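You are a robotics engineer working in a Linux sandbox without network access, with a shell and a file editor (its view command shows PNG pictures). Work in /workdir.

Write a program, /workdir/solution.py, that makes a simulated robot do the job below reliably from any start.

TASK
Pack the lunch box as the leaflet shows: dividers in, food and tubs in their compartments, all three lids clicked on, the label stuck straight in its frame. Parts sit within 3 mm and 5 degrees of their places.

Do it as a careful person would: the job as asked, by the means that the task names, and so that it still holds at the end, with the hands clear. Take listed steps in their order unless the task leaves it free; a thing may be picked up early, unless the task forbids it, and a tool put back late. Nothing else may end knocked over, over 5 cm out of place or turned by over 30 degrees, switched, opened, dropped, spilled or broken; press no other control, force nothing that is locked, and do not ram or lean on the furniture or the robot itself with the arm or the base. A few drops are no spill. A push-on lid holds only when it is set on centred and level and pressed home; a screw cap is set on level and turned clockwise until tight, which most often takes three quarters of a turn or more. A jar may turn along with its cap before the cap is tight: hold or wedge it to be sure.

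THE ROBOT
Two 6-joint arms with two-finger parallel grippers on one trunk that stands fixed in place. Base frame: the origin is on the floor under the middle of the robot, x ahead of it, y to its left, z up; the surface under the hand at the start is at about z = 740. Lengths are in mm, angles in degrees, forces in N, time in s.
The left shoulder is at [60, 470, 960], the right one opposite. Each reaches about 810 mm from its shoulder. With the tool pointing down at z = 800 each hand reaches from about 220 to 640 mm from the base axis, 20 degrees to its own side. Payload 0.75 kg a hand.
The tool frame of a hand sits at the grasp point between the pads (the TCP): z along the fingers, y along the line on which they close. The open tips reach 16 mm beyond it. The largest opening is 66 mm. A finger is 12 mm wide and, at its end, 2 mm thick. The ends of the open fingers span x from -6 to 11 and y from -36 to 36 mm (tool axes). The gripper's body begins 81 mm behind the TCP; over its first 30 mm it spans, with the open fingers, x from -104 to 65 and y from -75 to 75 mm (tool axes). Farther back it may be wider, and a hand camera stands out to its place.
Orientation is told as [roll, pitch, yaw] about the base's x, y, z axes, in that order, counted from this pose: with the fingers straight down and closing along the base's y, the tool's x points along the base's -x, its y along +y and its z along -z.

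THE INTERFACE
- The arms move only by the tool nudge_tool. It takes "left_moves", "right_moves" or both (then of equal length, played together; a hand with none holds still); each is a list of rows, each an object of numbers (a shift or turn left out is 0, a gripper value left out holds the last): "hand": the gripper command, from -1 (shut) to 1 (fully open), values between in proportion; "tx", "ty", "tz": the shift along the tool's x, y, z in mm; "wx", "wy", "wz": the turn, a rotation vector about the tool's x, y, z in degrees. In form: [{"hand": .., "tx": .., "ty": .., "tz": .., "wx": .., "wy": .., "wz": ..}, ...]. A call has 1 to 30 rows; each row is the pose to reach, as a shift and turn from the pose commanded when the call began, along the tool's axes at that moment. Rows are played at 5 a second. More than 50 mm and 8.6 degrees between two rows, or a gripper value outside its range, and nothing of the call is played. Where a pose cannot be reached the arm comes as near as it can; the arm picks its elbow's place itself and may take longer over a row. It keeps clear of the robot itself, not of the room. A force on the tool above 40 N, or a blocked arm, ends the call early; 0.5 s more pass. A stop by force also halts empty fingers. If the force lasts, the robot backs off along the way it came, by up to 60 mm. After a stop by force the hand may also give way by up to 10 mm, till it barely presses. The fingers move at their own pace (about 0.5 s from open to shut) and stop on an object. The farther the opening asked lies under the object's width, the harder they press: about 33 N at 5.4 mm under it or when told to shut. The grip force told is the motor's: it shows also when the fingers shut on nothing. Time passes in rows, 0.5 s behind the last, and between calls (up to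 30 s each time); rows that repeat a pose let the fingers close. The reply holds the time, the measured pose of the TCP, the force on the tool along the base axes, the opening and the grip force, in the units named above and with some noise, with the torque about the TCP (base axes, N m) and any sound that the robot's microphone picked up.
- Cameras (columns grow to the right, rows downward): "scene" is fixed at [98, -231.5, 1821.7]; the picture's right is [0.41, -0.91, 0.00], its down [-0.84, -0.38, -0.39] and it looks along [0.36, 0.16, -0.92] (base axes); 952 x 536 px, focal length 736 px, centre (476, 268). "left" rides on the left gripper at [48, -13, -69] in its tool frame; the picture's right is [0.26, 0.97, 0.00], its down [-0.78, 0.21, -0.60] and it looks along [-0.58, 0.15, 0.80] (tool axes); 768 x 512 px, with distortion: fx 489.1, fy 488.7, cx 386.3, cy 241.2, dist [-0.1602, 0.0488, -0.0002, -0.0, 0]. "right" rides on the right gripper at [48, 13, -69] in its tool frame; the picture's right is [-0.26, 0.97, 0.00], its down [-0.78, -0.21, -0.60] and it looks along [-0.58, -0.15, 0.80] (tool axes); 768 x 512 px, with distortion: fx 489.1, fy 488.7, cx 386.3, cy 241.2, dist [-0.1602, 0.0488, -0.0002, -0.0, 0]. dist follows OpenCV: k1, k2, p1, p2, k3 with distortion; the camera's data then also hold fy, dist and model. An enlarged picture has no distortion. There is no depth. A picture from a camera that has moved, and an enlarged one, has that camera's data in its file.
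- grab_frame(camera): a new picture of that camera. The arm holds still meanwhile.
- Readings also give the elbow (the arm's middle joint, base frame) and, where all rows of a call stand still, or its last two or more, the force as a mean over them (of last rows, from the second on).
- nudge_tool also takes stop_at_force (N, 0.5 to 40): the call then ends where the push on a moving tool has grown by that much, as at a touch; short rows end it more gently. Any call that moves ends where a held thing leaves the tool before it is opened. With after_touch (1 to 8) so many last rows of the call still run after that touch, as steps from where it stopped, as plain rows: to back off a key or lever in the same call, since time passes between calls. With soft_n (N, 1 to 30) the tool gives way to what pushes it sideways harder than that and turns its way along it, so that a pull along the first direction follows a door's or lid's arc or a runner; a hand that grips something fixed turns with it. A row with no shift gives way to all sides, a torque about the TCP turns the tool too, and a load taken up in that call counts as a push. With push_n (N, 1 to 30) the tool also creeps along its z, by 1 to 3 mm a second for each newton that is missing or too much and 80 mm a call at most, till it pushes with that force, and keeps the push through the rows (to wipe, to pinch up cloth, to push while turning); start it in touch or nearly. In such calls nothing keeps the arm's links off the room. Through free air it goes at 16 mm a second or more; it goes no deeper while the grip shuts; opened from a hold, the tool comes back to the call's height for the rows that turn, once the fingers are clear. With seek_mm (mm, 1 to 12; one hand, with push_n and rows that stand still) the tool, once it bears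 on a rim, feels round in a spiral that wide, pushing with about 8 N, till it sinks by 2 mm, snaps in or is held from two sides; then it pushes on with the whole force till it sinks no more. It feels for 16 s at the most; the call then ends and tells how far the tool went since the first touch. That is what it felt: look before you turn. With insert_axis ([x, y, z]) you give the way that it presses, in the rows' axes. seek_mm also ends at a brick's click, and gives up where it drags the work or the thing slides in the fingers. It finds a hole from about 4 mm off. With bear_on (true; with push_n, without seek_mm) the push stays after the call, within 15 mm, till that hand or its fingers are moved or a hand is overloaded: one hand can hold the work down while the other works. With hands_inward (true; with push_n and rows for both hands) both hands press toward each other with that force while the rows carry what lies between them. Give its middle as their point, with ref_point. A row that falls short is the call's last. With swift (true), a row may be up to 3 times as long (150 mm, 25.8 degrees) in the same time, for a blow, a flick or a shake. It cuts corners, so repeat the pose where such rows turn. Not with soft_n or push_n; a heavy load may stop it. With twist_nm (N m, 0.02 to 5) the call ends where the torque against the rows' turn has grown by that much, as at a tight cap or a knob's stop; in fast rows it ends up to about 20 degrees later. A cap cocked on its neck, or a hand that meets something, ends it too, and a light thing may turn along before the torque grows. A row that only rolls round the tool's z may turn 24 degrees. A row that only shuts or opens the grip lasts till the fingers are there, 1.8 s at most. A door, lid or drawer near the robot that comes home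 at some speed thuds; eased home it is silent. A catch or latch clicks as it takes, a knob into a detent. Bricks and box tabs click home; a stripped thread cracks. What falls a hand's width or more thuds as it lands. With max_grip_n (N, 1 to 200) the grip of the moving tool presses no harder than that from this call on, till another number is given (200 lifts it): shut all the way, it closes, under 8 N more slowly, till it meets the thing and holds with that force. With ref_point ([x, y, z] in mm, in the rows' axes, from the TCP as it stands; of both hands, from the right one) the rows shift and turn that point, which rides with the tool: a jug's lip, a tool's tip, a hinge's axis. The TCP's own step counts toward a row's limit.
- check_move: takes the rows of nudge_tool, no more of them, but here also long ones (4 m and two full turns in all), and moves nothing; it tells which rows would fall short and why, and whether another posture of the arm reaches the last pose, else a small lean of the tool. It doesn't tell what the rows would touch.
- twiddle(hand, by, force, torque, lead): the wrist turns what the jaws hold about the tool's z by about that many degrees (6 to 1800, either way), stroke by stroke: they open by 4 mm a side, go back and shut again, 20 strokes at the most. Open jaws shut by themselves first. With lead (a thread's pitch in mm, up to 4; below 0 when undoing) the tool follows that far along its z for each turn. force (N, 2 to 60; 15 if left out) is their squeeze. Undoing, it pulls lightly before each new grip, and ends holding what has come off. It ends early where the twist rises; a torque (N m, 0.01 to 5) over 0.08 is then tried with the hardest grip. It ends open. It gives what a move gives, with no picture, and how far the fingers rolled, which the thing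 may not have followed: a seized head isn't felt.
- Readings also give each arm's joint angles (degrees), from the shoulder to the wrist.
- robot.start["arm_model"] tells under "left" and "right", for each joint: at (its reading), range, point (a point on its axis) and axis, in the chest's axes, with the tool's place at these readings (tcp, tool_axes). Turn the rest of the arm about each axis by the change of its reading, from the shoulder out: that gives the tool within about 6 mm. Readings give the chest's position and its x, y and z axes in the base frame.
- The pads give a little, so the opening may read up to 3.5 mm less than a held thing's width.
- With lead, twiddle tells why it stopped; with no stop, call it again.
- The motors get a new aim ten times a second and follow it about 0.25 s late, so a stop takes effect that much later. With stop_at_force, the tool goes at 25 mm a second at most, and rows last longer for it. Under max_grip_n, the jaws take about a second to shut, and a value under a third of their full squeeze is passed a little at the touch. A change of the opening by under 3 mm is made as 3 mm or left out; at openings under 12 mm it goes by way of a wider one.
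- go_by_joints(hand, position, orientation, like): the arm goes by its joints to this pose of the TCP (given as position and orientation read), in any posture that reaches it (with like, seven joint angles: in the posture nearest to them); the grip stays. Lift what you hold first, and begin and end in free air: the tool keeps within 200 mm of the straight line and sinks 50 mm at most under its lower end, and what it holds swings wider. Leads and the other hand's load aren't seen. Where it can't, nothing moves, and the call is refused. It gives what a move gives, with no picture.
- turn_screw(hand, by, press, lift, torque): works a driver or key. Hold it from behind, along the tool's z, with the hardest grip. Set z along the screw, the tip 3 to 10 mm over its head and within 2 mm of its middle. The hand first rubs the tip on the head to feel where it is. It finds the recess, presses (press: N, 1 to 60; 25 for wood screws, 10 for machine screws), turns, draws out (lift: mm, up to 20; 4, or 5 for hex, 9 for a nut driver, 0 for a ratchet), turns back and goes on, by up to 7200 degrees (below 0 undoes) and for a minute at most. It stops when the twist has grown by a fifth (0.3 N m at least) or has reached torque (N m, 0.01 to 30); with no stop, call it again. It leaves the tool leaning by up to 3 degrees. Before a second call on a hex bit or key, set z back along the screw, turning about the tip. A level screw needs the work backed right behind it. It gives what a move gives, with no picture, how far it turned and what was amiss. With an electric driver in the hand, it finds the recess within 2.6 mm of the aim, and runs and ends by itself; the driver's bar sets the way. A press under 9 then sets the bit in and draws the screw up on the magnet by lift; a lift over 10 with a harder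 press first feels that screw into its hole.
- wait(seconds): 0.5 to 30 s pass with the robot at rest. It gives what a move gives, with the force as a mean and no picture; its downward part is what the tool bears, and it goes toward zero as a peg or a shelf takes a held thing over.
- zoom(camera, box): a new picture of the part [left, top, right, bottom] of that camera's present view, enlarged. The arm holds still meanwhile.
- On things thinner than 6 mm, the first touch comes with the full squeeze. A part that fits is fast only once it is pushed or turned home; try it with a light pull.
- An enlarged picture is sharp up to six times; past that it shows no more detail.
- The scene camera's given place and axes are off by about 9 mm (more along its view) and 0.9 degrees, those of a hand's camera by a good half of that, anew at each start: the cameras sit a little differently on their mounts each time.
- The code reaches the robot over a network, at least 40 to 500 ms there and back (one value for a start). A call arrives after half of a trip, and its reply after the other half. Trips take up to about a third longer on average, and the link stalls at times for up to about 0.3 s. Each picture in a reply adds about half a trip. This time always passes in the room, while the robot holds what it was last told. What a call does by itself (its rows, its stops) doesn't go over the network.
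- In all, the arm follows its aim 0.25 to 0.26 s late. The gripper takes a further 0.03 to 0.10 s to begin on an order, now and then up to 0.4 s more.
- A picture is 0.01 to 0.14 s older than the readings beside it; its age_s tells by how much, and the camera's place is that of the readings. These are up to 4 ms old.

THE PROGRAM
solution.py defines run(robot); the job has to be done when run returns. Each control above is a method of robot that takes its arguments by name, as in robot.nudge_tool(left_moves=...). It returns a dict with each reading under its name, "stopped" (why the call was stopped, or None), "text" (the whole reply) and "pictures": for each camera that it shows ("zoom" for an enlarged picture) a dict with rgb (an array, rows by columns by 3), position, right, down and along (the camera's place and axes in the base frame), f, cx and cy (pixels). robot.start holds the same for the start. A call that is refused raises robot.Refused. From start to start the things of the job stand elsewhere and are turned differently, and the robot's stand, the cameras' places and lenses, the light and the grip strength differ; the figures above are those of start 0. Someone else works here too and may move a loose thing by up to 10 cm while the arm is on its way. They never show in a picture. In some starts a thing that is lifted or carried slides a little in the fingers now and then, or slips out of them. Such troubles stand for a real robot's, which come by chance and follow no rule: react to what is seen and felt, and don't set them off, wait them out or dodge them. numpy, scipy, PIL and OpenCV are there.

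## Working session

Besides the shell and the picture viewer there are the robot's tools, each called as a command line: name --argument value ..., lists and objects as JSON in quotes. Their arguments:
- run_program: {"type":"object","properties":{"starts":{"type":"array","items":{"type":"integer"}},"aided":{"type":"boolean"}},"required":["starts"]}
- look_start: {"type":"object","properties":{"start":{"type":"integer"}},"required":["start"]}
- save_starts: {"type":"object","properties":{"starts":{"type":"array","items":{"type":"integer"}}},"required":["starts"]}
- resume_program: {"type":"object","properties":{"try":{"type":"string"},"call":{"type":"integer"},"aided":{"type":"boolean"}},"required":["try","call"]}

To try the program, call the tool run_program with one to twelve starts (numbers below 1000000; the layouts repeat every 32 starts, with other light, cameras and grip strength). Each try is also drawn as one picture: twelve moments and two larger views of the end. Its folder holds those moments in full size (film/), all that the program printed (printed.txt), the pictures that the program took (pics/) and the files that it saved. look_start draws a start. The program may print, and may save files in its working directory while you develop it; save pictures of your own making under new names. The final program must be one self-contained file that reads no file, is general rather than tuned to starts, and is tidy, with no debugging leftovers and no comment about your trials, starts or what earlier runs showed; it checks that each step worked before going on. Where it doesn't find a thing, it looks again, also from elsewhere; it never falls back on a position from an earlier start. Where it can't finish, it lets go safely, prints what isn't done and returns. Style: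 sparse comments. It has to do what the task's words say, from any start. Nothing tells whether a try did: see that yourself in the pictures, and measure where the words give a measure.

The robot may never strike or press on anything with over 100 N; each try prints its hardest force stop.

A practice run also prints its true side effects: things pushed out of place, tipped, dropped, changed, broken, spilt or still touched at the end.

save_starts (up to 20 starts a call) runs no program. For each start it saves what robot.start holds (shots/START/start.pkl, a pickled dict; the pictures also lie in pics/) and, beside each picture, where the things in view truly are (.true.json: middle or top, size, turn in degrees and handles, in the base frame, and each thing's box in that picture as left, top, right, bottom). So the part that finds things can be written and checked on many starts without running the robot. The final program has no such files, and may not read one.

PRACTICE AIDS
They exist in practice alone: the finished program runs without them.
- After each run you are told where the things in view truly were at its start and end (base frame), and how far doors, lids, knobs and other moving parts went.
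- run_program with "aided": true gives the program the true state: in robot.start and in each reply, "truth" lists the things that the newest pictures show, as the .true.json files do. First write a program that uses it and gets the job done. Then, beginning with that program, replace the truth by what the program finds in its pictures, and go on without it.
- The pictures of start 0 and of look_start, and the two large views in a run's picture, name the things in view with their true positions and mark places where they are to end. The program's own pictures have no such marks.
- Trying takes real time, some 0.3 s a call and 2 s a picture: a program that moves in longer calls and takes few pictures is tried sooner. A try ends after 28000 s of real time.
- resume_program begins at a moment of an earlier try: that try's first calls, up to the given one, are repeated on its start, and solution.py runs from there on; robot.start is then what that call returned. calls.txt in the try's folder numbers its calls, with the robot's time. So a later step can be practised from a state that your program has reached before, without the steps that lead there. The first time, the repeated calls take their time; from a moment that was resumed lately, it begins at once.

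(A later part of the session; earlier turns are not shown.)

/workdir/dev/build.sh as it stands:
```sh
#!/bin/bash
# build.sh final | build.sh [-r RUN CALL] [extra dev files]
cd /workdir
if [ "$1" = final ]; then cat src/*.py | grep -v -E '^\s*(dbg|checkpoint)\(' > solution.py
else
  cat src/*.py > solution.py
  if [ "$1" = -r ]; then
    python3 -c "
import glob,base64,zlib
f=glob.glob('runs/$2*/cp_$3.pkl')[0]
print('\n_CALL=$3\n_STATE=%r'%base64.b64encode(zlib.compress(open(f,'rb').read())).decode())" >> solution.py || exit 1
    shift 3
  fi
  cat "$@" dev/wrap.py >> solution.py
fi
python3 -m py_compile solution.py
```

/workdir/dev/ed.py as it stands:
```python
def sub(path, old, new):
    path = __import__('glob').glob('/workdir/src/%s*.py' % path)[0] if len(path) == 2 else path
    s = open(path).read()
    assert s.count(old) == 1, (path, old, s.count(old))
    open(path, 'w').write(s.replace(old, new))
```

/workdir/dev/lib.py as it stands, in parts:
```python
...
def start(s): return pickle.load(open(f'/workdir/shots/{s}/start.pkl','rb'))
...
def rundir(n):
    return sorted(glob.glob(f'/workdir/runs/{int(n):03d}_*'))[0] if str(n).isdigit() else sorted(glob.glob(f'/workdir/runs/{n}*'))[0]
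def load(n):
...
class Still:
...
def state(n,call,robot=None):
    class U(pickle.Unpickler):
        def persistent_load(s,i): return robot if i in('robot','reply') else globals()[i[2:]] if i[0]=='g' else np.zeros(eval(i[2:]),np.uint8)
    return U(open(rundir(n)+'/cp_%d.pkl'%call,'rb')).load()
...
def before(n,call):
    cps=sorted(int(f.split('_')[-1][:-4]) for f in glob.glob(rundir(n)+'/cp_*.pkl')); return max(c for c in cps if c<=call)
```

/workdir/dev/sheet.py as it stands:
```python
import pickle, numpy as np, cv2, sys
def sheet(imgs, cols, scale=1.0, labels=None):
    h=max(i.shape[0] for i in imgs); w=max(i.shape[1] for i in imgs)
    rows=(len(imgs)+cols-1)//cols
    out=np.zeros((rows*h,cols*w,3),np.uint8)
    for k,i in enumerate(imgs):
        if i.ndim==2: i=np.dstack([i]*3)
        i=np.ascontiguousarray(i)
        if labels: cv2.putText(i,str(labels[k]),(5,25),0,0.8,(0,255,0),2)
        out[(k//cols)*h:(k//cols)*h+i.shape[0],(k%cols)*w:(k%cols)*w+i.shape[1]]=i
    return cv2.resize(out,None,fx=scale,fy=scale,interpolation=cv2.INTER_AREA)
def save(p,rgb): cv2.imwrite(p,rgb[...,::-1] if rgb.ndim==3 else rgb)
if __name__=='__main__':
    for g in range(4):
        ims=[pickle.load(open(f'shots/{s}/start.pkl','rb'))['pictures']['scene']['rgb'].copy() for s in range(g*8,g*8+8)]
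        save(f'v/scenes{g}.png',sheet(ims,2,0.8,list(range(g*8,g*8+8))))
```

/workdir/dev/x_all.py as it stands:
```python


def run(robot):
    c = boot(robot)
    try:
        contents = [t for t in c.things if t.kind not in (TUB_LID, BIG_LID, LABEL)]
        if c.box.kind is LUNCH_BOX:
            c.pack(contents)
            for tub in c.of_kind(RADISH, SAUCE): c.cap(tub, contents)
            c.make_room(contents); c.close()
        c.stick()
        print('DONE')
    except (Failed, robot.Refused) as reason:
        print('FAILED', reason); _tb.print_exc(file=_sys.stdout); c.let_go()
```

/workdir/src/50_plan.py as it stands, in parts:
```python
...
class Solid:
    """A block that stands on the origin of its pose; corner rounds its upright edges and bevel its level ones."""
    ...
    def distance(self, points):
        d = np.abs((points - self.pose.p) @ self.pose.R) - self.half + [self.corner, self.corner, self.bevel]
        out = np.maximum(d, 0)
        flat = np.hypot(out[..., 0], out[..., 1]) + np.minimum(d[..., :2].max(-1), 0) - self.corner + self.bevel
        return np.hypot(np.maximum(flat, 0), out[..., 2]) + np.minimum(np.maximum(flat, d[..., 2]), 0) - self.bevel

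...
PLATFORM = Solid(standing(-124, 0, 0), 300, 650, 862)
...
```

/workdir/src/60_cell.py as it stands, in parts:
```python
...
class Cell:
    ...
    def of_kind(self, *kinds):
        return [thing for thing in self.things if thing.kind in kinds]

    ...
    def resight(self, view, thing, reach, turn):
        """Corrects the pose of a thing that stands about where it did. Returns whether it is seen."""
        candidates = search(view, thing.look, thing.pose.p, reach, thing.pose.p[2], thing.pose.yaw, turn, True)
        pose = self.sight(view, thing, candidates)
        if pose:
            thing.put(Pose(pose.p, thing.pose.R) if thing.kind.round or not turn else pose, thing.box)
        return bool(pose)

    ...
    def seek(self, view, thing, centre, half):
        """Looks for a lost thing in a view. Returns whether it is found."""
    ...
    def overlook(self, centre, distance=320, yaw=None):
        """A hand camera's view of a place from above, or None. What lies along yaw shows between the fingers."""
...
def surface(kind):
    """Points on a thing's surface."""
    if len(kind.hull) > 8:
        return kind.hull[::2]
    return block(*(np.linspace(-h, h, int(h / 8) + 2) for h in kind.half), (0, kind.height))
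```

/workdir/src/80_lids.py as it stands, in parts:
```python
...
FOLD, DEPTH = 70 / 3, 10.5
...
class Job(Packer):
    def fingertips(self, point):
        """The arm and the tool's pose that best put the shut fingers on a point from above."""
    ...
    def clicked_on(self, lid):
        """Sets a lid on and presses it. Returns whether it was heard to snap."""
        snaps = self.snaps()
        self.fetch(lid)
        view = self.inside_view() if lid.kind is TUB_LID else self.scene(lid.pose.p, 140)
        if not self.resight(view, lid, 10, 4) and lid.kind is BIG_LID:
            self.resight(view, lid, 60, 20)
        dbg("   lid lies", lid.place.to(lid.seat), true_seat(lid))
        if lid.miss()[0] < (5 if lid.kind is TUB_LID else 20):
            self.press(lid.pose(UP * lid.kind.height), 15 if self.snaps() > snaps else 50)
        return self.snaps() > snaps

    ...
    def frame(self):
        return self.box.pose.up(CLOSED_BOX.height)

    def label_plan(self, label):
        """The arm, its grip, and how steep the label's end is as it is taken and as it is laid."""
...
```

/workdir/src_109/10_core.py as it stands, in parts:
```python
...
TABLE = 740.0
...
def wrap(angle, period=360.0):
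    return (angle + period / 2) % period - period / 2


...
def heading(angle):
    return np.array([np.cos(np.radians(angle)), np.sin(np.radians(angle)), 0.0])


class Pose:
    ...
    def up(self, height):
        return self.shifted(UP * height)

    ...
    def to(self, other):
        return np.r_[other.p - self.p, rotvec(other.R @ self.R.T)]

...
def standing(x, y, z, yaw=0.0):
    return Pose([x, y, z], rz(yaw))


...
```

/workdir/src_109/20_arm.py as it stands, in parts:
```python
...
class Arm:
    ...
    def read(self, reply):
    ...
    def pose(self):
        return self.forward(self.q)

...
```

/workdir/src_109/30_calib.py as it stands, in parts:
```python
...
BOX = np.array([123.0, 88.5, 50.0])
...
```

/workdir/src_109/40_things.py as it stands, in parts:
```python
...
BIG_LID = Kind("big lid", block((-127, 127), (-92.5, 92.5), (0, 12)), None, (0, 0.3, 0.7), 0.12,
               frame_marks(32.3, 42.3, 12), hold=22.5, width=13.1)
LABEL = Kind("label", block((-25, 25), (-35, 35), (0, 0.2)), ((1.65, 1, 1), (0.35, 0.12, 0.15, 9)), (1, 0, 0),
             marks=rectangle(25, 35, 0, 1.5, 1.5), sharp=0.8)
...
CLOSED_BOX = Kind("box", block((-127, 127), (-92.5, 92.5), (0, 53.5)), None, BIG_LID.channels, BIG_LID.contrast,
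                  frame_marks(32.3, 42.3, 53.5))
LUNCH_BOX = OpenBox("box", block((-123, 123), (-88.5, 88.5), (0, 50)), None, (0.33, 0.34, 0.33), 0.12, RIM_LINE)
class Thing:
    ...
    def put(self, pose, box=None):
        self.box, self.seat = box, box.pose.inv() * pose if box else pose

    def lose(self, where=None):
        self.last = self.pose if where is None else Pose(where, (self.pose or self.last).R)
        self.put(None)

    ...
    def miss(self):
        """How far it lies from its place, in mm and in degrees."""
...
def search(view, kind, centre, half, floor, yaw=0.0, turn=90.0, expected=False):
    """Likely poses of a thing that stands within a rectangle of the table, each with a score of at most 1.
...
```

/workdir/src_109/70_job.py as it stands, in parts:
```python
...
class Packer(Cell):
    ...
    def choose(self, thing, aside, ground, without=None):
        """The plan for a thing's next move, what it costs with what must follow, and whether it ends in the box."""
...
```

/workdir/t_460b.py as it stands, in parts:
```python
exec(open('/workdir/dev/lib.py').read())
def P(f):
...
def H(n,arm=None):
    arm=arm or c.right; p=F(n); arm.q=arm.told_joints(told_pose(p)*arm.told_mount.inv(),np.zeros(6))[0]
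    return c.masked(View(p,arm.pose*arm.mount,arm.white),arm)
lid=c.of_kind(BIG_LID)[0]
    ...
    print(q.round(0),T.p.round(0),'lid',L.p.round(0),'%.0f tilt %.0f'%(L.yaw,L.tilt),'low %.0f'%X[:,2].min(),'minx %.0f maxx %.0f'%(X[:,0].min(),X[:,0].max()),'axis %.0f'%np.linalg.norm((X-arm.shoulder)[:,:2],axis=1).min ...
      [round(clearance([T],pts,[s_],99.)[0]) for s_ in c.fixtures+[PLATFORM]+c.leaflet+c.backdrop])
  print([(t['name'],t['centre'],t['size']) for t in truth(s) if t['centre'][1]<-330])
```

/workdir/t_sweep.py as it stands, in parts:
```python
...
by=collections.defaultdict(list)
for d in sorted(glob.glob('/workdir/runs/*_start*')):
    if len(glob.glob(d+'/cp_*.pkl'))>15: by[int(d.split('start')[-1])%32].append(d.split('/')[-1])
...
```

```bash
cd /workdir && for d in runs/09[03]_start* runs/07[56]_start*; do python3 - $d <<'E'
import sys,re,json,glob,numpy as np
d=sys.argv[1]; L=open(d+'/dev.txt').read().split('\n')
ks=[k for k,l in enumerate(L) if 'hook' in l]
if ks:
    out=[]
    for l in L[ks[3]:ks[3]+25]:
        if 'traced big' in l: out.append(re.search(r'fit (\S+) vis (\S+)',l).group(1))
        if 'lid lies' in l: out.append(l.split('lies')[1][:44]); break
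    p=json.load(open(d+'/pics/000_scene.json')) if glob.glob(d+'/pics/000_scene.json') else {}
    print(d[5:],p.get('along',[0,0,0])[2],*out)
E
done; grep -n "def looks_down" -A4 src/*.py
```

```text
090_start330 -0.9409 1.00  [ 0.24  0.46  0.    0.   -0.    0.16] 
090_start331 -0.9291 1.00  [ 0.71  0.52 -0.   -0.    0.    0.04] 
090_start332 -0.9771 1.00  [ 0.16  0.5   0.    0.    0.   -2.86] 
090_start333 -0.9403 1.00  [-0.31  1.27  0.    0.   -0.    0.18] 
090_start334 -0.9667 1.00  [ 0.25  0.09 -0.   -0.    0.    0.05] 
090_start335 -0.9929 1.00  [ 1.9  -0.47 -0.   -0.    0.    0.05] 
090_start336 -0.9895 1.00  [ 1.06  0.21 -0.   -0.    0.    0.36] 
090_start337 -0.9847 1.00  [ 0.38  0.2  -0.   -0.   -0.    0.29] 
090_start338 -0.971 0.99  [ 0.42  0.71 -0.   -0.   -0.    0.2 ] 
090_start339 -0.9558 1.00  [ 0.81  0.33 -0.   -0.    0.   -0.27] 
093_start346 -0.9067 1.00  [ 0.93 -0.16 -0.   -0.   -0.   -0.2 ] 
093_start347 -0.9432 1.00  [ 0.49  0.68 -0.   -0.    0.    0.17] 
093_start348 -0.9157 1.00  [ 1.16  0.   -0.   -0.   -0.    0.17] 
093_start349 -0.9153 1.00  [ 1.53 -0.87 -0.   -0.   -0.   -0.02] 
093_start350 -0.9652 1.00  [ 1.02 -0.29 -0.   -0.   -0.    0.24] 
093_start351 -0.9217 1.00  [ 0.13  0.47 -0.    0.   -0.   -0.03] 
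093_start352 -0.9933 1.00  [ 1.27  0.45 -0.   -0.    0.    0.19] 
093_start353 -0.9186 1.00  [ 0.74  0.65 -0.   -0.   -0.   -0.21] 
093_start354 -0.9677 1.00  [ 1.83 -0.68 -0.   -0.    0.    0.39] 
093_start355 -0.9169 1.00  [-0.73  1.82 -0.   -0.   -0.    0.11] 
093_start356 -0.9705 1.00  [ 1.15 -0.16 -0.    0.   -0.   -0.01] 
093_start358 -0.9293 1.00  [ 0.92 -0.09 -0.   -0.   -0.    0.09] 
075_start158 -0.956 1.00  True [ 1.89  0.14 -0.   -0.    0.    0.  ] 
075_start159 -0.9903 1.00  True [ 1.04 -0.3  -0.   -0.    0.   -0.06] 
075_start160 -0.9277 1.00  True [ 0.42  0.88 -0.   -0.   -0.   -0.05] 
075_start161 -0.6428 1.00  True [ -1.94   1.18  -0.    -0.     0.   17
075_start162 -0.9457 1.00  True [ 0.93 -0.59 -0.   -0.   -0.    0.04] 
075_start163 -0.9605 1.00  True [ 0.57  0.29 -0.   -0.   -0.    0.02] 
075_start164 -0.9325 1.00  True [ 0.58  0.56 -0.    0.   -0.    0.17] 
075_start165 -0.9455 1.00  True [ 0.19  0.81  0.    0.   -0.    0.18] 
075_start166 -0.9907 1.00  True [ 1.6  -0.92 -0.   -0.    0.    0.36] 
075_start167 -0.9717 0.99  True [ 1.05 -0.01 -0.   -0.   -0.   -0.19] 
075_start168 -0.938 0.98  True [ 1.74  0.76 -0.   -0.    0.    0.42] 
075_start169 -0.9245 0.99  True [-0.92 -0.05 -0.   -0.   -0.   -0.21] 
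076_start115 -0.6275 1.00  True [ 3.39  0.22  0.    0.   -0.   -0.23] 
076_start161 -0.6428 1.00  True [-2.07  0.49 -0.   -0.   -0.   -0.17] 
076_start170 -0.9719 1.00  True [ 1.33 -0.19 -0.    0.    0.    0.04] 
076_start171 -0.9517 1.00  True [-0.73  1.15 -0.   -0.   -0.   -0.49] 
076_start172 -0.9644 1.00  True [ 1.99 -0.23 -0.   -0.   -0.   -0.22] 
076_start173 -0.9916 1.00  True [ 1.35  0.05 -0.    0.    0.    0.15] 
076_start174 -0.9783 1.00  True [-0.64 -0.4  -0.   -0.    0.    0.07] 
076_start175 -0.9801 1.00  True [ 1.39 -0.27 -0.   -0.    0.    0.09] 
076_start176 -0.9929 1.00  True [ 1.4   0.59 -0.    0.    0.    0.3 ] 
076_start177 -0.9452 1.00  True [ 2.12  0.38 -0.   -0.   -0.   -0.38] 
076_start203 -0.5735 1.00  True [-1.55  1.36 -0.    0.   -0.   -0.24] 
076_start296 -0.7901 1.00  True [ 0.8   1.56 -0.   -0.    0.   -0.3 ] 
src/30_calib.py:72:def looks_down(eye, point):
src/30_calib.py-73-    """Whether a camera looks down steeply enough to measure by."""
src/30_calib.py-74-    return unit(eye - point)[2] > 0.89
src/30_calib.py-75-
src/30_calib.py-76-
```

```bash
cd /workdir && python3 - <<'E'
exec(open('dev/ed.py').read())
sub('80','''            self.resight(view, lid, 60, 20)
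''','''            self.resight(self.overlook(lid.pose.p, 395, lid.pose.yaw) or view, lid, 60, 20)
''')
E
cat > t_460c.py <<'E'
__name__='x'
exec(open('/workdir/t_460b.py').read())
import time
true_seat=lambda t:''
c.things=c.of_kind(BIG_LID,LABEL)
goal=c.box.pose*lid.place; lid.put(goal,c.box)
v=H(973); t=time.time()
print(c.resight(v,lid,60,20),lid.pose.p,lid.pose.yaw,lid.miss(),time.time()-t)
lid.put(lid.pose.up(TABLE + BOX[2] - 2.5 - lid.pose.p[2]), c.box)
plan,cost,boxed=c.choose(lid,False,None); print(plan.arm.side,cost,plan.taking.p,(lid.pose*plan.taking).p,wrap(plan.end.yaw-lid.pose.yaw))
v=H(967); p=lid.pose; print('spot',c.resight(v,lid,9,0),p.to(lid.pose))
E
python3 t_460c.py; cat dev/x_all.py >/dev/null
```

```text
      traced big lid [ 328.82 -221.37  781.5 ] -89.2 fit 0.70 vis 1.00 like 1.00 
True [ 328.82 -221.37  781.5 ] -89.20086055847237 (26.20328689075479, 0.9794620513104491) 1.1534240245819092
right 0.92676468735907 [-78.    3.   33.5] [ 330.73 -143.33  821.  ] 0.9794620513104633
      traced big lid [ 329.67 -223.75  787.5 ] -90.4 fit 0.60 vis 0.88 like 1.00 
spot True [ 0.85 -2.39 -0.    0.    0.   -0.  ]
```

```bash
cd /workdir && python3 - <<'E'
exec(open('dev/ed.py').read())
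sub('80','''            self.resight(self.overlook(lid.pose.p, 395, lid.pose.yaw) or view, lid, 60, 20)
''','''            self.seek(self.overlook(lid.pose.p, 395, lid.pose.yaw) or view, lid, lid.pose.p, 70)
''')
E
cat > t_460c.py <<'E'
__name__='x'
exec(open('/workdir/t_460b.py').read())
import time
true_seat=lambda t:''
c.things=c.of_kind(BIG_LID,LABEL)
lid.lose(); goal=c.box.pose*lid.place; lid.put(goal,c.box)
v=H(973); t=time.time()
print(c.seek(v,lid,lid.pose.p,70),lid.pose.p,lid.pose.yaw,lid.miss(),time.time()-t)
lid.put(lid.pose.up(TABLE + BOX[2] - 2.5 - lid.pose.p[2]), c.box)
plan,cost,boxed=c.choose(lid,False,None); print(plan.arm.side,cost,plan.taking.p,(lid.pose*plan.taking).p,wrap(plan.end.yaw-lid.pose.yaw))
v=H(967); p=lid.pose; print('spot',c.resight(v,lid,9,0),p.to(lid.pose))
E
python3 t_460c.py
cat > t_fz.py <<'E'
exec(open('/workdir/dev/lib.py').read())
dbg=lambda *a:None
import collections,time
Solid.bevel=0.0
by=collections.defaultdict(list)
for d in sorted(glob.glob('/workdir/runs/*_start*')):
    if len(glob.glob(d+'/cp_*.pkl'))>15: by[int(d.split('start')[-1])%32].append(d.split('/')[-1])
part=int(sys.argv[1]); rng=np.random.default_rng(part); t0=time.time()
for rep in range(5):
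 for k in sorted(by)[part::2]:
    if time.time()-t0>100: sys.exit()
    run=by[k][-1]
    cps=sorted(int(f.split('_')[-1][:-4]) for f in glob.glob(rundir(run)+'/cp_*.pkl'))
    c=state(run,cps[-1],Still(start(0)))
    if c.box.kind is not CLOSED_BOX: continue
    if not hasattr(c,'backdrop'): c.backdrop=[]
    label=c.of_kind(LABEL)[0]
    sh=heading(rng.uniform(0,360))*rng.uniform(30,100)
    c.box.put(standing(*(c.box.pose.p+sh)[:2],TABLE,c.box.pose.yaw+rng.uniform(-12,12)))
    if PLATFORM.distance(c.box.pose(BIG_LID.hull)).min()<5 or c.fixtures[0].distance(c.box.pose(surface(LUNCH_BOX))).min()<0 or c.fixtures[1].distance(c.box.pose(surface(LUNCH_BOX))).min()<0: continue
    try: arm,grip,slope,steep=c.label_plan(label); r=arm.side
    except Failed as e: r='FAILED'
    try: a2=c.fingertips(c.frame()([-12,FOLD,0]))[0].side
    except Failed: a2='FAILED'
    print(k,run,c.box.pose.p[:2].round(0),'%.0f'%c.box.pose.yaw,label.pose.p[:2].round(0),r,a2,flush=True)
E
(python3 t_fz.py 0 > /tmp/f0 2>&1 & python3 t_fz.py 1 > /tmp/f1 2>&1; wait); cat /tmp/f0 /tmp/f1 | wc -l; cat /tmp/f0 /tmp/f1 | grep -v "right right"
```

```text
      traced big lid [ 329.44 -222.62  787.5 ] -89.6 fit 1.00 vis 1.00 like 1.00 
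True [ 329.44 -222.62  787.5 ] -89.58679676287142 (26.516142002101876, 1.3653982557095077) 4.324414014816284
right 0.9283491970383988 [-78.    3.   33.5] [ 331.88 -144.6   821.  ] 1.365398255709522
      traced big lid [ 329.67 -223.75  787.5 ] -90.4 fit 0.60 vis 0.88 like 1.00 
spot True [ 0.23 -1.13 -0.   -0.   -0.    0.  ]
120
19 090_start339 [333.  48.] -80 [ 466. -234.] right left
31 093_start351 [381.  -4.] -83 [ 448. -347.] right left
31 093_start351 [314.  51.] -99 [ 448. -347.] right left
19 090_start339 [308.  42.] -99 [ 466. -234.] right left
31 093_start351 [292.  49.] -98 [ 448. -347.] right left
```

```bash
cd /workdir && dev/build.sh final && python3 dev/lint.py 120; cp solution.py final_110.py; diff final_109.py solution.py
```

```text
undefined set()
2735 lines; long: [] over120: 0
1361a1362,1367
> def swing(arm, first, last, points):
>     """By how much a way by the joints brings these points of the tool nearer to the robot than its ends do."""
>     room = clearance([arm.forward(q) for q in np.linspace(first, last, 11)], points, [PLATFORM])
>     return max(0, min(room[0], room[-1], 20) - room.min())
> 
> 
1383a1390
>                     total += swing(arm, p, q, hanging.inv()(kind.hull)) / 3 if kind is BIG_LID else 0
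1426a1434,1435
> # The radius that an arm takes up round its first joint.
> COLUMN = 70.0
1471a1481,1482
>         if load and load.kind is BIG_LID:
>             solids.append(Solid(standing(*arm.shoulder[:2], 0), COLUMN, COLUMN, 1300, COLUMN))
2415a2427
>         self.park(self.left if arm is self.right else self.right)
2448c2460,2461
<         self.resight(view, lid, 10, 4)
---
>         if not self.resight(view, lid, 10, 4) and lid.kind is BIG_LID:
>             self.seek(self.overlook(lid.pose.p, 395, lid.pose.yaw) or view, lid, lid.pose.p, 70)
2486c2499,2501
<         lid = self.of_kind(BIG_LID)[0]
---
>         # What lies under the lid no longer shows well enough to be followed.
>         self.things = self.of_kind(BIG_LID, LABEL)
>         lid = self.things[0]
```

run_program --starts '[472,473,474,475,476,477,478,479,480,481,482,483]'

```text
start 472: the program ran to its end; ended at 1275 s after 685 calls; force stops 0; side effects: none; picture: runs/111_start472/film.png
truly, at the start (base frame, mm): cream lunch box middle [364.0, -116.0, 765.0], turned -90.0 degrees; long divider middle [592.0, -184.0, 766.0], turned -101.0 degrees; short divider middle [523.0, -171.0, 766.0], turned -101.0 degrees; short divider middle [557.0, -177.0, 766.0], turned -101.0 degrees; small croquette middle [353.0, 308.0, 759.0], turned -84.0 degrees; glazed rib middle [364.0, 209.0, 758.0], turned -84.0 degrees; rice roll slice middle [375.0, 114.0, 755.0], turned -84.0 degrees; rice roll slice middle [299.0, 106.0, 755.0], turned -84.0 degrees; chicken bite middle [275.0, 304.0, 758.0], turned -84.0 degrees; chicken bite middle [282.0, 237.0, 758.0], turned -84.0 degrees; chicken bite middle [290.0, 171.0, 758.0], turned -84.0 degrees; radish tub middle [479.0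, 132.0, 755.0], turned 10.0 degrees; sauce tub middle [500.0, 218.0, 755.0], turned 21.0 degrees; lunch box label middle [547.0, -416.0, 815.0], turned -118.0 degrees; round tub lid middle [515.0, -18.0, 745.0], turned 0.0 degrees; round tub lid middle [568.0, 92.0, 745.0], turned -139.0 degrees
truly, at the end (base frame, mm): cream lunch box middle [360.0, -108.0, 765.0], turned -89.0 degrees; long divider middle [360.0, -108.0, 764.0], turned -89.0 degrees; short divider middle [361.0, -149.0, 764.0], turned -179.0 degrees; short divider middle [359.0, -67.0, 764.0], turned -179.0 degrees; small croquette middle [402.0, -25.0, 759.0], turned -89.0 degrees; glazed rib middle [403.0, -109.0, 758.0], turned -89.0 degrees; rice roll slice middle [334.0, -27.0, 755.0], turned -98.0 degrees; rice roll slice middle [295.0, -28.0, 755.0], turned -80.0 degrees; chicken bite middle [422.0, -208.0, 758.0], turned 53.0 degrees; chicken bite middle [385.0, -188.0, 758.0], turned -112.0 degrees; chicken bite middle [422.0, -169.0, 758.0], turned -88.0 degrees; radish tub middle [317.0, -110.0, 759.0], turned -60.0 degrees; sauce tub middle [316.0, -191.0, 759.0], turned -55.0 degrees; lunch box label middle [360.0, -109.0, 793.0], turned -89.0 degrees; round tub lid middle [317.0, -110.0, 773.0], turned 15.0 degrees; round tub lid middle [316.0, -191.0, 773.0], turned -92.0 degrees
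The lunch box is packed, closed and labelled.

start 473: the program ran to its end; ended at 1540 s after 938 calls; force stops 0; side effects: none; picture: runs/111_start473/film.png
truly, at the start (base frame, mm): cream lunch box middle [363.0, -167.0, 765.0], turned -86.0 degrees; long divider middle [605.0, -147.0, 766.0], turned -90.0 degrees; short divider middle [535.0, -147.0, 766.0], turned -90.0 degrees; short divider middle [570.0, -147.0, 766.0], turned -90.0 degrees; small croquette middle [344.0, 322.0, 759.0], turned -86.0 degrees; glazed rib middle [351.0, 223.0, 758.0], turned -86.0 degrees; rice roll slice middle [357.0, 128.0, 755.0], turned -86.0 degrees; rice roll slice middle [281.0, 123.0, 755.0], turned -86.0 degrees; chicken bite middle [266.0, 322.0, 758.0], turned -86.0 degrees; chicken bite middle [270.0, 255.0, 758.0], turned -86.0 degrees; chicken bite middle [275.0, 188.0, 758.0], turned -86.0 degrees; radish tub middle [512.0, 168.0, 755.0], turned 120.0 degrees; sauce tub middle [526.0, 297.0, 755.0], turned -53.0 degrees; lunch box label middle [493.0, -463.0, 815.0], turned -56.0 degrees; round tub lid middle [527.0, 24.0, 745.0], turned -175.0 degrees; round tub lid middle [655.0, 223.0, 745.0], turned 94.0 degrees
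truly, at the end (base frame, mm): cream lunch box middle [365.0, -154.0, 765.0], turned -88.0 degrees; long divider middle [365.0, -154.0, 764.0], turned -88.0 degrees; short divider middle [366.0, -195.0, 764.0], turned -178.0 degrees; short divider middle [363.0, -113.0, 764.0], turned 2.0 degrees; small croquette middle [405.0, -70.0, 759.0], turned -87.0 degrees; glazed rib middle [409.0, -152.0, 758.0], turned -87.0 degrees; rice roll slice middle [339.0, -73.0, 755.0], turned -115.0 degrees; rice roll slice middle [297.0, -75.0, 755.0], turned -79.0 degrees; chicken bite middle [430.0, -252.0, 758.0], turned -130.0 degrees; chicken bite middle [394.0, -234.0, 758.0], turned -128.0 degrees; chicken bite middle [429.0, -212.0, 758.0], turned -99.0 degrees; radish tub middle [321.0, -154.0, 759.0], turned 76.0 degrees; sauce tub middle [325.0, -236.0, 759.0], turned -127.0 degrees; lunch box label middle [365.0, -155.0, 793.0], turned -88.0 degrees; round tub lid middle [321.0, -154.0, 773.0], turned 154.0 degrees; round tub lid middle [325.0, -236.0, 773.0], turned 20.0 degrees
Trying again: the short divider doesn't meet the wall.
The lunch box is packed, closed and labelled.

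start 474: the program ran to its end; ended at 1297 s after 740 calls; force stops 0; side effects: none; picture: runs/111_start474/film.png
truly, at the start (base frame, mm): cream lunch box middle [409.0, -237.0, 765.0], turned -106.0 degrees; long divider middle [668.0, -211.0, 766.0], turned -92.0 degrees; short divider middle [598.0, -209.0, 766.0], turned -92.0 degrees; short divider middle [633.0, -210.0, 766.0], turned -92.0 degrees; small croquette middle [407.0, 163.0, 759.0], turned -93.0 degrees; glazed rib middle [402.0, 64.0, 758.0], turned -93.0 degrees; rice roll slice middle [397.0, -31.0, 755.0], turned -93.0 degrees; rice roll slice middle [321.0, -28.0, 755.0], turned -93.0 degrees; chicken bite middle [330.0, 172.0, 758.0], turned -93.0 degrees; chicken bite middle [326.0, 105.0, 758.0], turned -93.0 degrees; chicken bite middle [323.0, 38.0, 758.0], turned -93.0 degrees; radish tub middle [529.0, 96.0, 755.0], turned 155.0 degrees; sauce tub middle [554.0, -38.0, 755.0], turned 152.0 degrees; lunch box label middle [647.0, -523.0, 815.0], turned -106.0 degrees; round tub lid middle [638.0, 55.0, 745.0], turned -33.0 degrees; round tub lid middle [634.0, 159.0, 745.0], turned -80.0 degrees
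truly, at the end (base frame, mm): cream lunch box middle [399.0, -236.0, 765.0], turned -106.0 degrees; long divider middle [399.0, -236.0, 764.0], turned -107.0 degrees; short divider middle [388.0, -275.0, 764.0], turned -16.0 degrees; short divider middle [411.0, -197.0, 764.0], turned -16.0 degrees; small croquette middle [463.0, -170.0, 759.0], turned -106.0 degrees; glazed rib middle [441.0, -248.0, 758.0], turned -106.0 degrees; rice roll slice middle [399.0, -151.0, 755.0], turned -115.0 degrees; rice roll slice middle [359.0, -140.0, 755.0], turned -109.0 degrees; chicken bite middle [429.0, -349.0, 758.0], turned -142.0 degrees; chicken bite middle [439.0, -313.0, 758.0], turned -124.0 degrees; chicken bite middle [402.0, -319.0, 758.0], turned -123.0 degrees; radish tub middle [359.0, -223.0, 759.0], turned 108.0 degrees; sauce tub middle [334.0, -302.0, 759.0], turned 135.0 degrees; lunch box label middle [399.0, -235.0, 793.0], turned -105.0 degrees; round tub lid middle [359.0, -223.0, 773.0], turned -126.0 degrees; round tub lid middle [334.0, -302.0, 773.0], turned -141.0 degrees
Trying again: the right hand met something on its way down.
The lunch box is packed, closed and labelled.

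start 475: the program ran to its end; ended at 1385 s after 750 calls; force stops 0; side effects: none; picture: runs/111_start475/film.png
truly, at the start (base frame, mm): cream lunch box middle [380.0, -212.0, 765.0], turned -90.0 degrees; long divider middle [600.0, -242.0, 766.0], turned -69.0 degrees; short divider middle [535.0, -267.0, 766.0], turned -69.0 degrees; short divider middle [567.0, -255.0, 766.0], turned -69.0 degrees; small croquette middle [342.0, 218.0, 759.0], turned -88.0 degrees; glazed rib middle [347.0, 118.0, 758.0], turned -88.0 degrees; rice roll slice middle [351.0, 23.0, 755.0], turned -88.0 degrees; rice roll slice middle [275.0, 19.0, 755.0], turned -88.0 degrees; chicken bite middle [264.0, 219.0, 758.0], turned -88.0 degrees; chicken bite middle [267.0, 152.0, 758.0], turned -88.0 degrees; chicken bite middle [270.0, 85.0, 758.0], turned -88.0 degrees; radish tub middle [587.0, 188.0, 755.0], turned 39.0 degrees; sauce tub middle [610.0, 94.0, 755.0], turned 122.0 degrees; lunch box label middle [551.0, -437.0, 815.0], turned -86.0 degrees; round tub lid middle [488.0, 121.0, 745.0], turned -100.0 degrees; round tub lid middle [532.0, -41.0, 745.0], turned -77.0 degrees
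truly, at the end (base frame, mm): cream lunch box middle [380.0, -218.0, 765.0], turned -88.0 degrees; long divider middle [380.0, -218.0, 764.0], turned -89.0 degrees; short divider middle [381.0, -258.0, 764.0], turned 2.0 degrees; short divider middle [379.0, -178.0, 764.0], turned 2.0 degrees; small croquette middle [421.0, -136.0, 759.0], turned -88.0 degrees; glazed rib middle [423.0, -218.0, 758.0], turned -88.0 degrees; rice roll slice middle [353.0, -137.0, 755.0], turned -98.0 degrees; rice roll slice middle [314.0, -139.0, 755.0], turned -97.0 degrees; chicken bite middle [406.0, -298.0, 758.0], turned -114.0 degrees; chicken bite middle [443.0, -316.0, 758.0], turned -116.0 degrees; chicken bite middle [442.0, -278.0, 758.0], turned -145.0 degrees; radish tub middle [336.0, -220.0, 759.0], turned -19.0 degrees; sauce tub middle [340.0, -300.0, 759.0], turned 33.0 degrees; lunch box label middle [380.0, -219.0, 793.0], turned -88.0 degrees; round tub lid middle [340.0, -300.0, 773.0], turned -143.0 degrees; round tub lid middle [336.0, -220.0, 773.0], turned -31.0 degrees
The lunch box is packed, closed and labelled.

start 476: the program ran to its end; ended at 1641 s after 854 calls; force stops 0; side effects: none; picture: runs/111_start476/film.png
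truly, at the start (base frame, mm): cream lunch box middle [445.0, -180.0, 765.0], turned -94.0 degrees; long divider middle [658.0, -179.0, 766.0], turned -79.0 degrees; short divider middle [589.0, -192.0, 766.0], turned -79.0 degrees; short divider middle [624.0, -185.0, 766.0], turned -79.0 degrees; small croquette middle [420.0, 229.0, 759.0], turned -88.0 degrees; glazed rib middle [423.0, 129.0, 758.0], turned -88.0 degrees; rice roll slice middle [425.0, 34.0, 755.0], turned -88.0 degrees; rice roll slice middle [349.0, 32.0, 755.0], turned -88.0 degrees; chicken bite middle [342.0, 231.0, 758.0], turned -88.0 degrees; chicken bite middle [344.0, 164.0, 758.0], turned -88.0 degrees; chicken bite middle [346.0, 97.0, 758.0], turned -88.0 degrees; radish tub middle [533.0, 138.0, 755.0], turned 92.0 degrees; sauce tub middle [540.0, 289.0, 755.0], turned -85.0 degrees; lunch box label middle [592.0, -438.0, 815.0], turned -124.0 degrees; round tub lid middle [665.0, 98.0, 745.0], turned 118.0 degrees; round tub lid middle [606.0, 199.0, 745.0], turned 85.0 degrees
truly, at the end (base frame, mm): cream lunch box middle [435.0, -185.0, 765.0], turned -95.0 degrees; long divider middle [435.0, -185.0, 764.0], turned -95.0 degrees; short divider middle [432.0, -226.0, 764.0], turned -5.0 degrees; short divider middle [439.0, -145.0, 764.0], turned -5.0 degrees; small croquette middle [485.0, -106.0, 759.0], turned -94.0 degrees; glazed rib middle [479.0, -188.0, 758.0], turned -94.0 degrees; rice roll slice middle [417.0, -102.0, 755.0], turned -139.0 degrees; rice roll slice middle [378.0, -100.0, 755.0], turned -91.0 degrees; chicken bite middle [491.0, -250.0, 758.0], turned -168.0 degrees; chicken bite middle [453.0, -268.0, 758.0], turned -138.0 degrees; chicken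 bite middle [488.0, -291.0, 758.0], turned -125.0 degrees; radish tub middle [391.0, -182.0, 759.0], turned 56.0 degrees; sauce tub middle [385.0, -262.0, 759.0], turned -91.0 degrees; lunch box label middle [435.0, -186.0, 793.0], turned -95.0 degrees; round tub lid middle [391.0, -182.0, 773.0], turned 83.0 degrees; round tub lid middle [385.0, -262.0, 773.0], turned 63.0 degrees
The lunch box is packed, closed and labelled.

start 477: the program ran to its end; ended at 1581 s after 727 calls; force stops 0; side effects: none; picture: runs/111_start477/film.png
truly, at the start (base frame, mm): cream lunch box middle [358.0, -126.0, 765.0], turned -90.0 degrees; long divider middle [599.0, -224.0, 766.0], turned -85.0 degrees; short divider middle [529.0, -230.0, 766.0], turned -85.0 degrees; short divider middle [564.0, -227.0, 766.0], turned -85.0 degrees; small croquette middle [353.0, 287.0, 759.0], turned -88.0 degrees; glazed rib middle [356.0, 187.0, 758.0], turned -88.0 degrees; rice roll slice middle [359.0, 92.0, 755.0], turned -88.0 degrees; rice roll slice middle [283.0, 89.0, 755.0], turned -88.0 degrees; chicken bite middle [275.0, 289.0, 758.0], turned -88.0 degrees; chicken bite middle [277.0, 222.0, 758.0], turned -88.0 degrees; chicken bite middle [279.0, 155.0, 758.0], turned -88.0 degrees; radish tub middle [545.0, 1.0, 755.0], turned 113.0 degrees; sauce tub middle [708.0, 229.0, 755.0], turned 126.0 degrees; lunch box label middle [561.0, -462.0, 815.0], turned -66.0 degrees; round tub lid middle [616.0, 262.0, 745.0], turned 107.0 degrees; round tub lid middle [483.0, 132.0, 745.0], turned 56.0 degrees
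truly, at the end (base frame, mm): cream lunch box middle [352.0, -129.0, 765.0], turned -90.0 degrees; long divider middle [352.0, -129.0, 764.0], turned -90.0 degrees; short divider middle [352.0, -169.0, 764.0], turned 0.0 degrees; short divider middle [352.0, -88.0, 764.0], turned 0.0 degrees; small croquette middle [396.0, -47.0, 759.0], turned -90.0 degrees; glazed rib middle [396.0, -127.0, 758.0], turned 90.0 degrees; rice roll slice middle [328.0, -48.0, 755.0], turned -103.0 degrees; rice roll slice middle [287.0, -47.0, 755.0], turned -87.0 degrees; chicken bite middle [414.0, -190.0, 758.0], turned -118.0 degrees; chicken bite middle [413.0, -228.0, 758.0], turned 34.0 degrees; chicken bite middle [376.0, -210.0, 758.0], turned -115.0 degrees; radish tub middle [308.0, -128.0, 759.0], turned 129.0 degrees; sauce tub middle [308.0, -210.0, 759.0], turned 35.0 degrees; lunch box label middle [352.0, -130.0, 793.0], turned -90.0 degrees; round tub lid middle [308.0, -210.0, 773.0], turned -29.0 degrees; round tub lid middle [308.0, -128.0, 773.0], turned 26.0 degrees
The lunch box is packed, closed and labelled.

start 478: the program ran to its end; ended at 1370 s after 701 calls; force stops 0; side effects: none; picture: runs/111_start478/film.png
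truly, at the start (base frame, mm): cream lunch box middle [334.0, -187.0, 765.0], turned -81.0 degrees; long divider middle [594.0, -144.0, 766.0], turned -91.0 degrees; short divider middle [524.0, -143.0, 766.0], turned -91.0 degrees; short divider middle [559.0, -143.0, 766.0], turned -91.0 degrees; small croquette middle [327.0, 267.0, 759.0], turned -89.0 degrees; glazed rib middle [328.0, 167.0, 758.0], turned -89.0 degrees; rice roll slice middle [329.0, 72.0, 755.0], turned -89.0 degrees; rice roll slice middle [253.0, 71.0, 755.0], turned -89.0 degrees; chicken bite middle [249.0, 271.0, 758.0], turned -89.0 degrees; chicken bite middle [250.0, 204.0, 758.0], turned -89.0 degrees; chicken bite middle [251.0, 137.0, 758.0], turned -89.0 degrees; radish tub middle [447.0, 41.0, 755.0], turned 89.0 degrees; sauce tub middle [425.0, 175.0, 755.0], turned 168.0 degrees; lunch box label middle [503.0, -381.0, 815.0], turned -85.0 degrees; round tub lid middle [605.0, 157.0, 745.0], turned 7.0 degrees; round tub lid middle [527.0, 1.0, 745.0], turned -105.0 degrees
truly, at the end (base frame, mm): cream lunch box middle [339.0, -180.0, 765.0], turned -79.0 degrees; long divider middle [339.0, -181.0, 764.0], turned -79.0 degrees; short divider middle [346.0, -220.0, 764.0], turned -169.0 degrees; short divider middle [331.0, -140.0, 764.0], turned 11.0 degrees; small croquette middle [367.0, -94.0, 759.0], turned -80.0 degrees; glazed rib middle [381.0, -173.0, 758.0], turned -80.0 degrees; rice roll slice middle [299.0, -106.0, 755.0], turned -109.0 degrees; rice roll slice middle [260.0, -113.0, 755.0], turned -94.0 degrees; chicken bite middle [378.0, -254.0, 758.0], turned 176.0 degrees; chicken bite middle [409.0, -228.0, 758.0], turned -124.0 degrees; chicken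 bite middle [418.0, -267.0, 758.0], turned -161.0 degrees; radish tub middle [297.0, -188.0, 759.0], turned 56.0 degrees; sauce tub middle [311.0, -269.0, 759.0], turned 153.0 degrees; lunch box label middle [339.0, -180.0, 793.0], turned -79.0 degrees; round tub lid middle [311.0, -269.0, 773.0], turned -57.0 degrees; round tub lid middle [297.0, -188.0, 773.0], turned -94.0 degrees
Trying again: the rib isn't where it was.
Trying again: the big lid isn't where it was.
The lunch box is packed, closed and labelled.

start 479: the program ran to its end; ended at 434 s after 180 calls; force stops 0; side effects: none; picture: runs/111_start479/film.png
truly, at the start (base frame, mm): cream lunch box middle [313.0, -39.0, 765.0], turned -91.0 degrees; long divider middle [588.0, -81.0, 766.0], turned -88.0 degrees; short divider middle [518.0, -84.0, 766.0], turned -88.0 degrees; short divider middle [553.0, -82.0, 766.0], turned -88.0 degrees; small croquette middle [295.0, 384.0, 759.0], turned -84.0 degrees; glazed rib middle [306.0, 285.0, 758.0], turned -84.0 degrees; rice roll slice middle [316.0, 190.0, 755.0], turned -84.0 degrees; rice roll slice middle [241.0, 182.0, 755.0], turned -84.0 degrees; radish tub middle [539.0, 278.0, 755.0], turned -69.0 degrees; sauce tub middle [457.0, 340.0, 755.0], turned -73.0 degrees; lunch box label middle [447.0, -345.0, 815.0], turned -73.0 degrees; round tub lid middle [545.0, 97.0, 745.0], turned 8.0 degrees; round tub lid middle [430.0, 184.0, 745.0], turned -163.0 degrees; lunch box lid middle [285.0, -334.0, 755.0], turned -94.0 degrees; steel food tray middle [268.0, 285.0, 746.0], turned -84.0 degrees; pizza box lid flap middle [322.0, 524.0, 741.0], turned to 0.0 degrees (shut 90.0, open 0.0)
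truly, at the end (base frame, mm): cream lunch box middle [313.0, -39.0, 765.0], turned -91.0 degrees; long divider middle [588.0, -81.0, 766.0], turned -88.0 degrees; short divider middle [518.0, -84.0, 766.0], turned -88.0 degrees; short divider middle [553.0, -82.0, 766.0], turned -88.0 degrees; small croquette middle [295.0, 384.0, 759.0], turned -84.0 degrees; glazed rib middle [306.0, 285.0, 758.0], turned -84.0 degrees; rice roll slice middle [316.0, 190.0, 755.0], turned -84.0 degrees; rice roll slice middle [241.0, 182.0, 755.0], turned -84.0 degrees; chicken bite middle [232.0, 246.0, 758.0], turned -84.0 degrees; radish tub middle [539.0, 278.0, 755.0], turned -69.0 degrees; sauce tub middle [457.0, 340.0, 755.0], turned -73.0 degrees; lunch box label middle [447.0, -345.0, 815.0], turned -73.0 degrees; round tub lid middle [545.0, 97.0, 745.0], turned 8.0 degrees; round tub lid middle [430.0, 184.0, 745.0], turned -163.0 degrees; lunch box lid middle [285.0, -334.0, 755.0], turned -94.0 degrees; pizza box lid flap middle [322.0, 524.0, 741.0], turned to 0.0 degrees (shut 90.0, open 0.0)
truly, parts that move: pizza box lid flap turns from 90 (shut) to 0 (open) degrees: 0 at the start, 0 to 0 on the way, 0 at the end
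Not finished: the cameras couldn't be calibrated on the box. Still to do: long divider, short divider, short divider, croquette, rib, chicken bite, chicken bite, chicken bite, rice roll, rice roll, radish tub, sauce tub, tub lid, tub lid, big lid, label.

start 480: the program ran to its end; ended at 1676 s after 821 calls; force stops 0; side effects: none; picture: runs/111_start480/film.png
truly, at the start (base frame, mm): cream lunch box middle [429.0, -148.0, 765.0], turned -93.0 degrees; long divider middle [673.0, -145.0, 766.0], turned -76.0 degrees; short divider middle [605.0, -161.0, 766.0], turned -76.0 degrees; short divider middle [639.0, -153.0, 766.0], turned -76.0 degrees; small croquette middle [427.0, 293.0, 759.0], turned -95.0 degrees; glazed rib middle [420.0, 193.0, 758.0], turned -95.0 degrees; rice roll slice middle [412.0, 98.0, 755.0], turned -95.0 degrees; rice roll slice middle [336.0, 104.0, 755.0], turned -95.0 degrees; chicken bite middle [350.0, 303.0, 758.0], turned -95.0 degrees; chicken bite middle [345.0, 237.0, 758.0], turned -95.0 degrees; chicken bite middle [339.0, 170.0, 758.0], turned -95.0 degrees; radish tub middle [718.0, 197.0, 755.0], turned 111.0 degrees; sauce tub middle [575.0, 186.0, 755.0], turned 140.0 degrees; lunch box label middle [577.0, -442.0, 815.0], turned -83.0 degrees; round tub lid middle [609.0, 66.0, 745.0], turned 114.0 degrees; round tub lid middle [578.0, 283.0, 745.0], turned -166.0 degrees
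truly, at the end (base frame, mm): cream lunch box middle [419.0, -155.0, 765.0], turned -94.0 degrees; long divider middle [419.0, -155.0, 764.0], turned -94.0 degrees; short divider middle [416.0, -195.0, 764.0], turned -4.0 degrees; short divider middle [422.0, -114.0, 764.0], turned -4.0 degrees; small croquette middle [468.0, -78.0, 759.0], turned -93.0 degrees; glazed rib middle [460.0, -158.0, 758.0], turned -94.0 degrees; rice roll slice middle [400.0, -73.0, 755.0], turned -123.0 degrees; rice roll slice middle [360.0, -69.0, 755.0], turned -121.0 degrees; chicken bite middle [437.0, -238.0, 758.0], turned -160.0 degrees; chicken bite middle [472.0, -259.0, 758.0], turned -129.0 degrees; chicken bite middle [474.0, -221.0, 758.0], turned -158.0 degrees; radish tub middle [376.0, -151.0, 759.0], turned 62.0 degrees; sauce tub middle [369.0, -234.0, 759.0], turned 121.0 degrees; lunch box label middle [418.0, -156.0, 793.0], turned -93.0 degrees; round tub lid middle [376.0, -151.0, 773.0], turned 81.0 degrees; round tub lid middle [369.0, -234.0, 773.0], turned 115.0 degrees
The lunch box is packed, closed and labelled.

start 481: the program ran to its end; ended at 1713 s after 886 calls; force stops 0; side effects: none; picture: runs/111_start481/film.png
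truly, at the start (base frame, mm): cream lunch box middle [331.0, -161.0, 765.0], turned -104.0 degrees; long divider middle [563.0, -192.0, 766.0], turned -79.0 degrees; short divider middle [494.0, -205.0, 766.0], turned -79.0 degrees; short divider middle [529.0, -199.0, 766.0], turned -79.0 degrees; small croquette middle [302.0, 250.0, 759.0], turned -90.0 degrees; glazed rib middle [303.0, 150.0, 758.0], turned -90.0 degrees; rice roll slice middle [304.0, 55.0, 755.0], turned -90.0 degrees; rice roll slice middle [228.0, 54.0, 755.0], turned -90.0 degrees; chicken bite middle [224.0, 253.0, 758.0], turned -90.0 degrees; chicken bite middle [225.0, 186.0, 758.0], turned -90.0 degrees; chicken bite middle [225.0, 119.0, 758.0], turned -90.0 degrees; radish tub middle [399.0, 78.0, 755.0], turned 167.0 degrees; sauce tub middle [495.0, 86.0, 755.0], turned -13.0 degrees; lunch box label middle [495.0, -418.0, 815.0], turned -94.0 degrees; round tub lid middle [534.0, -22.0, 745.0], turned 98.0 degrees; round tub lid middle [498.0, 228.0, 745.0], turned -130.0 degrees
truly, at the end (base frame, mm): cream lunch box middle [330.0, -166.0, 765.0], turned -103.0 degrees; long divider middle [331.0, -166.0, 764.0], turned -104.0 degrees; short divider middle [321.0, -205.0, 764.0], turned -13.0 degrees; short divider middle [340.0, -126.0, 764.0], turned -13.0 degrees; small croquette middle [391.0, -96.0, 759.0], turned -103.0 degrees; glazed rib middle [372.0, -176.0, 758.0], turned -104.0 degrees; rice roll slice middle [327.0, -81.0, 755.0], turned -103.0 degrees; rice roll slice middle [287.0, -74.0, 755.0], turned -102.0 degrees; chicken bite middle [376.0, -241.0, 758.0], turned -26.0 degrees; chicken bite middle [334.0, -249.0, 758.0], turned -90.0 degrees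; chicken bite middle [367.0, -276.0, 758.0], turned -77.0 degrees; radish tub middle [288.0, -156.0, 759.0], turned 139.0 degrees; sauce tub middle [269.0, -234.0, 759.0], turned -69.0 degrees; lunch box label middle [331.0, -167.0, 793.0], turned -103.0 degrees; round tub lid middle [288.0, -156.0, 773.0], turned 160.0 degrees; round tub lid middle [269.0, -234.0, 773.0], turned 176.0 degrees
Trying again: the chicken bite isn't where it was.
The lunch box is packed, closed and labelled.

start 482: the program ran to its end; ended at 1426 s after 778 calls; force stops 0; side effects: none; picture: runs/111_start482/film.png
truly, at the start (base frame, mm): cream lunch box middle [348.0, -179.0, 765.0], turned -86.0 degrees; long divider middle [564.0, -134.0, 766.0], turned -89.0 degrees; short divider middle [494.0, -136.0, 766.0], turned -89.0 degrees; short divider middle [529.0, -135.0, 766.0], turned -89.0 degrees; small croquette middle [323.0, 278.0, 759.0], turned -85.0 degrees; glazed rib middle [332.0, 178.0, 758.0], turned -85.0 degrees; rice roll slice middle [340.0, 83.0, 755.0], turned -85.0 degrees; rice roll slice middle [264.0, 77.0, 755.0], turned -85.0 degrees; chicken bite middle [245.0, 276.0, 758.0], turned -85.0 degrees; chicken bite middle [251.0, 209.0, 758.0], turned -85.0 degrees; chicken bite middle [256.0, 142.0, 758.0], turned -85.0 degrees; radish tub middle [486.0, 236.0, 755.0], turned 91.0 degrees; sauce tub middle [589.0, 236.0, 755.0], turned -17.0 degrees; lunch box label middle [482.0, -386.0, 815.0], turned -101.0 degrees; round tub lid middle [452.0, 28.0, 745.0], turned -165.0 degrees; round tub lid middle [547.0, 131.0, 745.0], turned 150.0 degrees
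truly, at the end (base frame, mm): cream lunch box middle [348.0, -175.0, 765.0], turned -85.0 degrees; long divider middle [348.0, -175.0, 764.0], turned -85.0 degrees; short divider middle [352.0, -215.0, 764.0], turned -175.0 degrees; short divider middle [344.0, -135.0, 764.0], turned -175.0 degrees; small croquette middle [385.0, -90.0, 759.0], turned -85.0 degrees; glazed rib middle [390.0, -172.0, 758.0], turned -86.0 degrees; rice roll slice middle [316.0, -96.0, 755.0], turned -144.0 degrees; rice roll slice middle [278.0, -100.0, 755.0], turned -59.0 degrees; chicken bite middle [379.0, -253.0, 758.0], turned -155.0 degrees; chicken bite middle [417.0, -269.0, 758.0], turned -95.0 degrees; chicken bite middle [415.0, -230.0, 758.0], turned -140.0 degrees; radish tub middle [304.0, -180.0, 759.0], turned 35.0 degrees; sauce tub middle [311.0, -260.0, 759.0], turned -58.0 degrees; lunch box label middle [348.0, -175.0, 793.0], turned -85.0 degrees; round tub lid middle [304.0, -180.0, 773.0], turned -176.0 degrees; round tub lid middle [311.0, -260.0, 773.0], turned 95.0 degrees
Trying again: the croquette isn't where it was.
The lunch box is packed, closed and labelled.

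start 483: the program ran to its end; ended at 1432 s after 726 calls; force stops 0; side effects: none; picture: runs/111_start483/film.png
truly, at the start (base frame, mm): cream lunch box middle [380.0, -140.0, 765.0], turned -99.0 degrees; long divider middle [607.0, -226.0, 766.0], turned -88.0 degrees; short divider middle [537.0, -228.0, 766.0], turned -88.0 degrees; short divider middle [572.0, -227.0, 766.0], turned -88.0 degrees; small croquette middle [359.0, 273.0, 759.0], turned -92.0 degrees; glazed rib middle [357.0, 174.0, 758.0], turned -92.0 degrees; rice roll slice middle [353.0, 78.0, 755.0], turned -92.0 degrees; rice roll slice middle [277.0, 81.0, 755.0], turned -92.0 degrees; chicken bite middle [282.0, 280.0, 758.0], turned -92.0 degrees; chicken bite middle [280.0, 213.0, 758.0], turned -92.0 degrees; chicken bite middle [278.0, 146.0, 758.0], turned -92.0 degrees; radish tub middle [505.0, 194.0, 755.0], turned -68.0 degrees; sauce tub middle [561.0, 46.0, 755.0], turned 173.0 degrees; lunch box label middle [540.0, -425.0, 815.0], turned -112.0 degrees; round tub lid middle [528.0, 312.0, 745.0], turned -113.0 degrees; round tub lid middle [672.0, 137.0, 745.0], turned -16.0 degrees
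truly, at the end (base frame, mm): cream lunch box middle [376.0, -132.0, 765.0], turned -98.0 degrees; long divider middle [375.0, -132.0, 764.0], turned -98.0 degrees; short divider middle [369.0, -172.0, 764.0], turned -8.0 degrees; short divider middle [382.0, -92.0, 764.0], turned -8.0 degrees; small croquette middle [430.0, -58.0, 759.0], turned -99.0 degrees; glazed rib middle [418.0, -138.0, 758.0], turned -98.0 degrees; rice roll slice middle [363.0, -49.0, 755.0], turned -90.0 degrees; rice roll slice middle [325.0, -44.0, 755.0], turned -86.0 degrees; chicken bite middle [426.0, -201.0, 758.0], turned 143.0 degrees; chicken bite middle [387.0, -216.0, 758.0], turned -129.0 degrees; chicken bite middle [421.0, -239.0, 758.0], turned -175.0 degrees; radish tub middle [332.0, -127.0, 759.0], turned -149.0 degrees; sauce tub middle [320.0, -206.0, 759.0], turned 74.0 degrees; lunch box label middle [376.0, -132.0, 793.0], turned -98.0 degrees; round tub lid middle [320.0, -206.0, 773.0], turned -121.0 degrees; round tub lid middle [332.0, -127.0, 773.0], turned -99.0 degrees
The lunch box is packed, closed and labelled.
```

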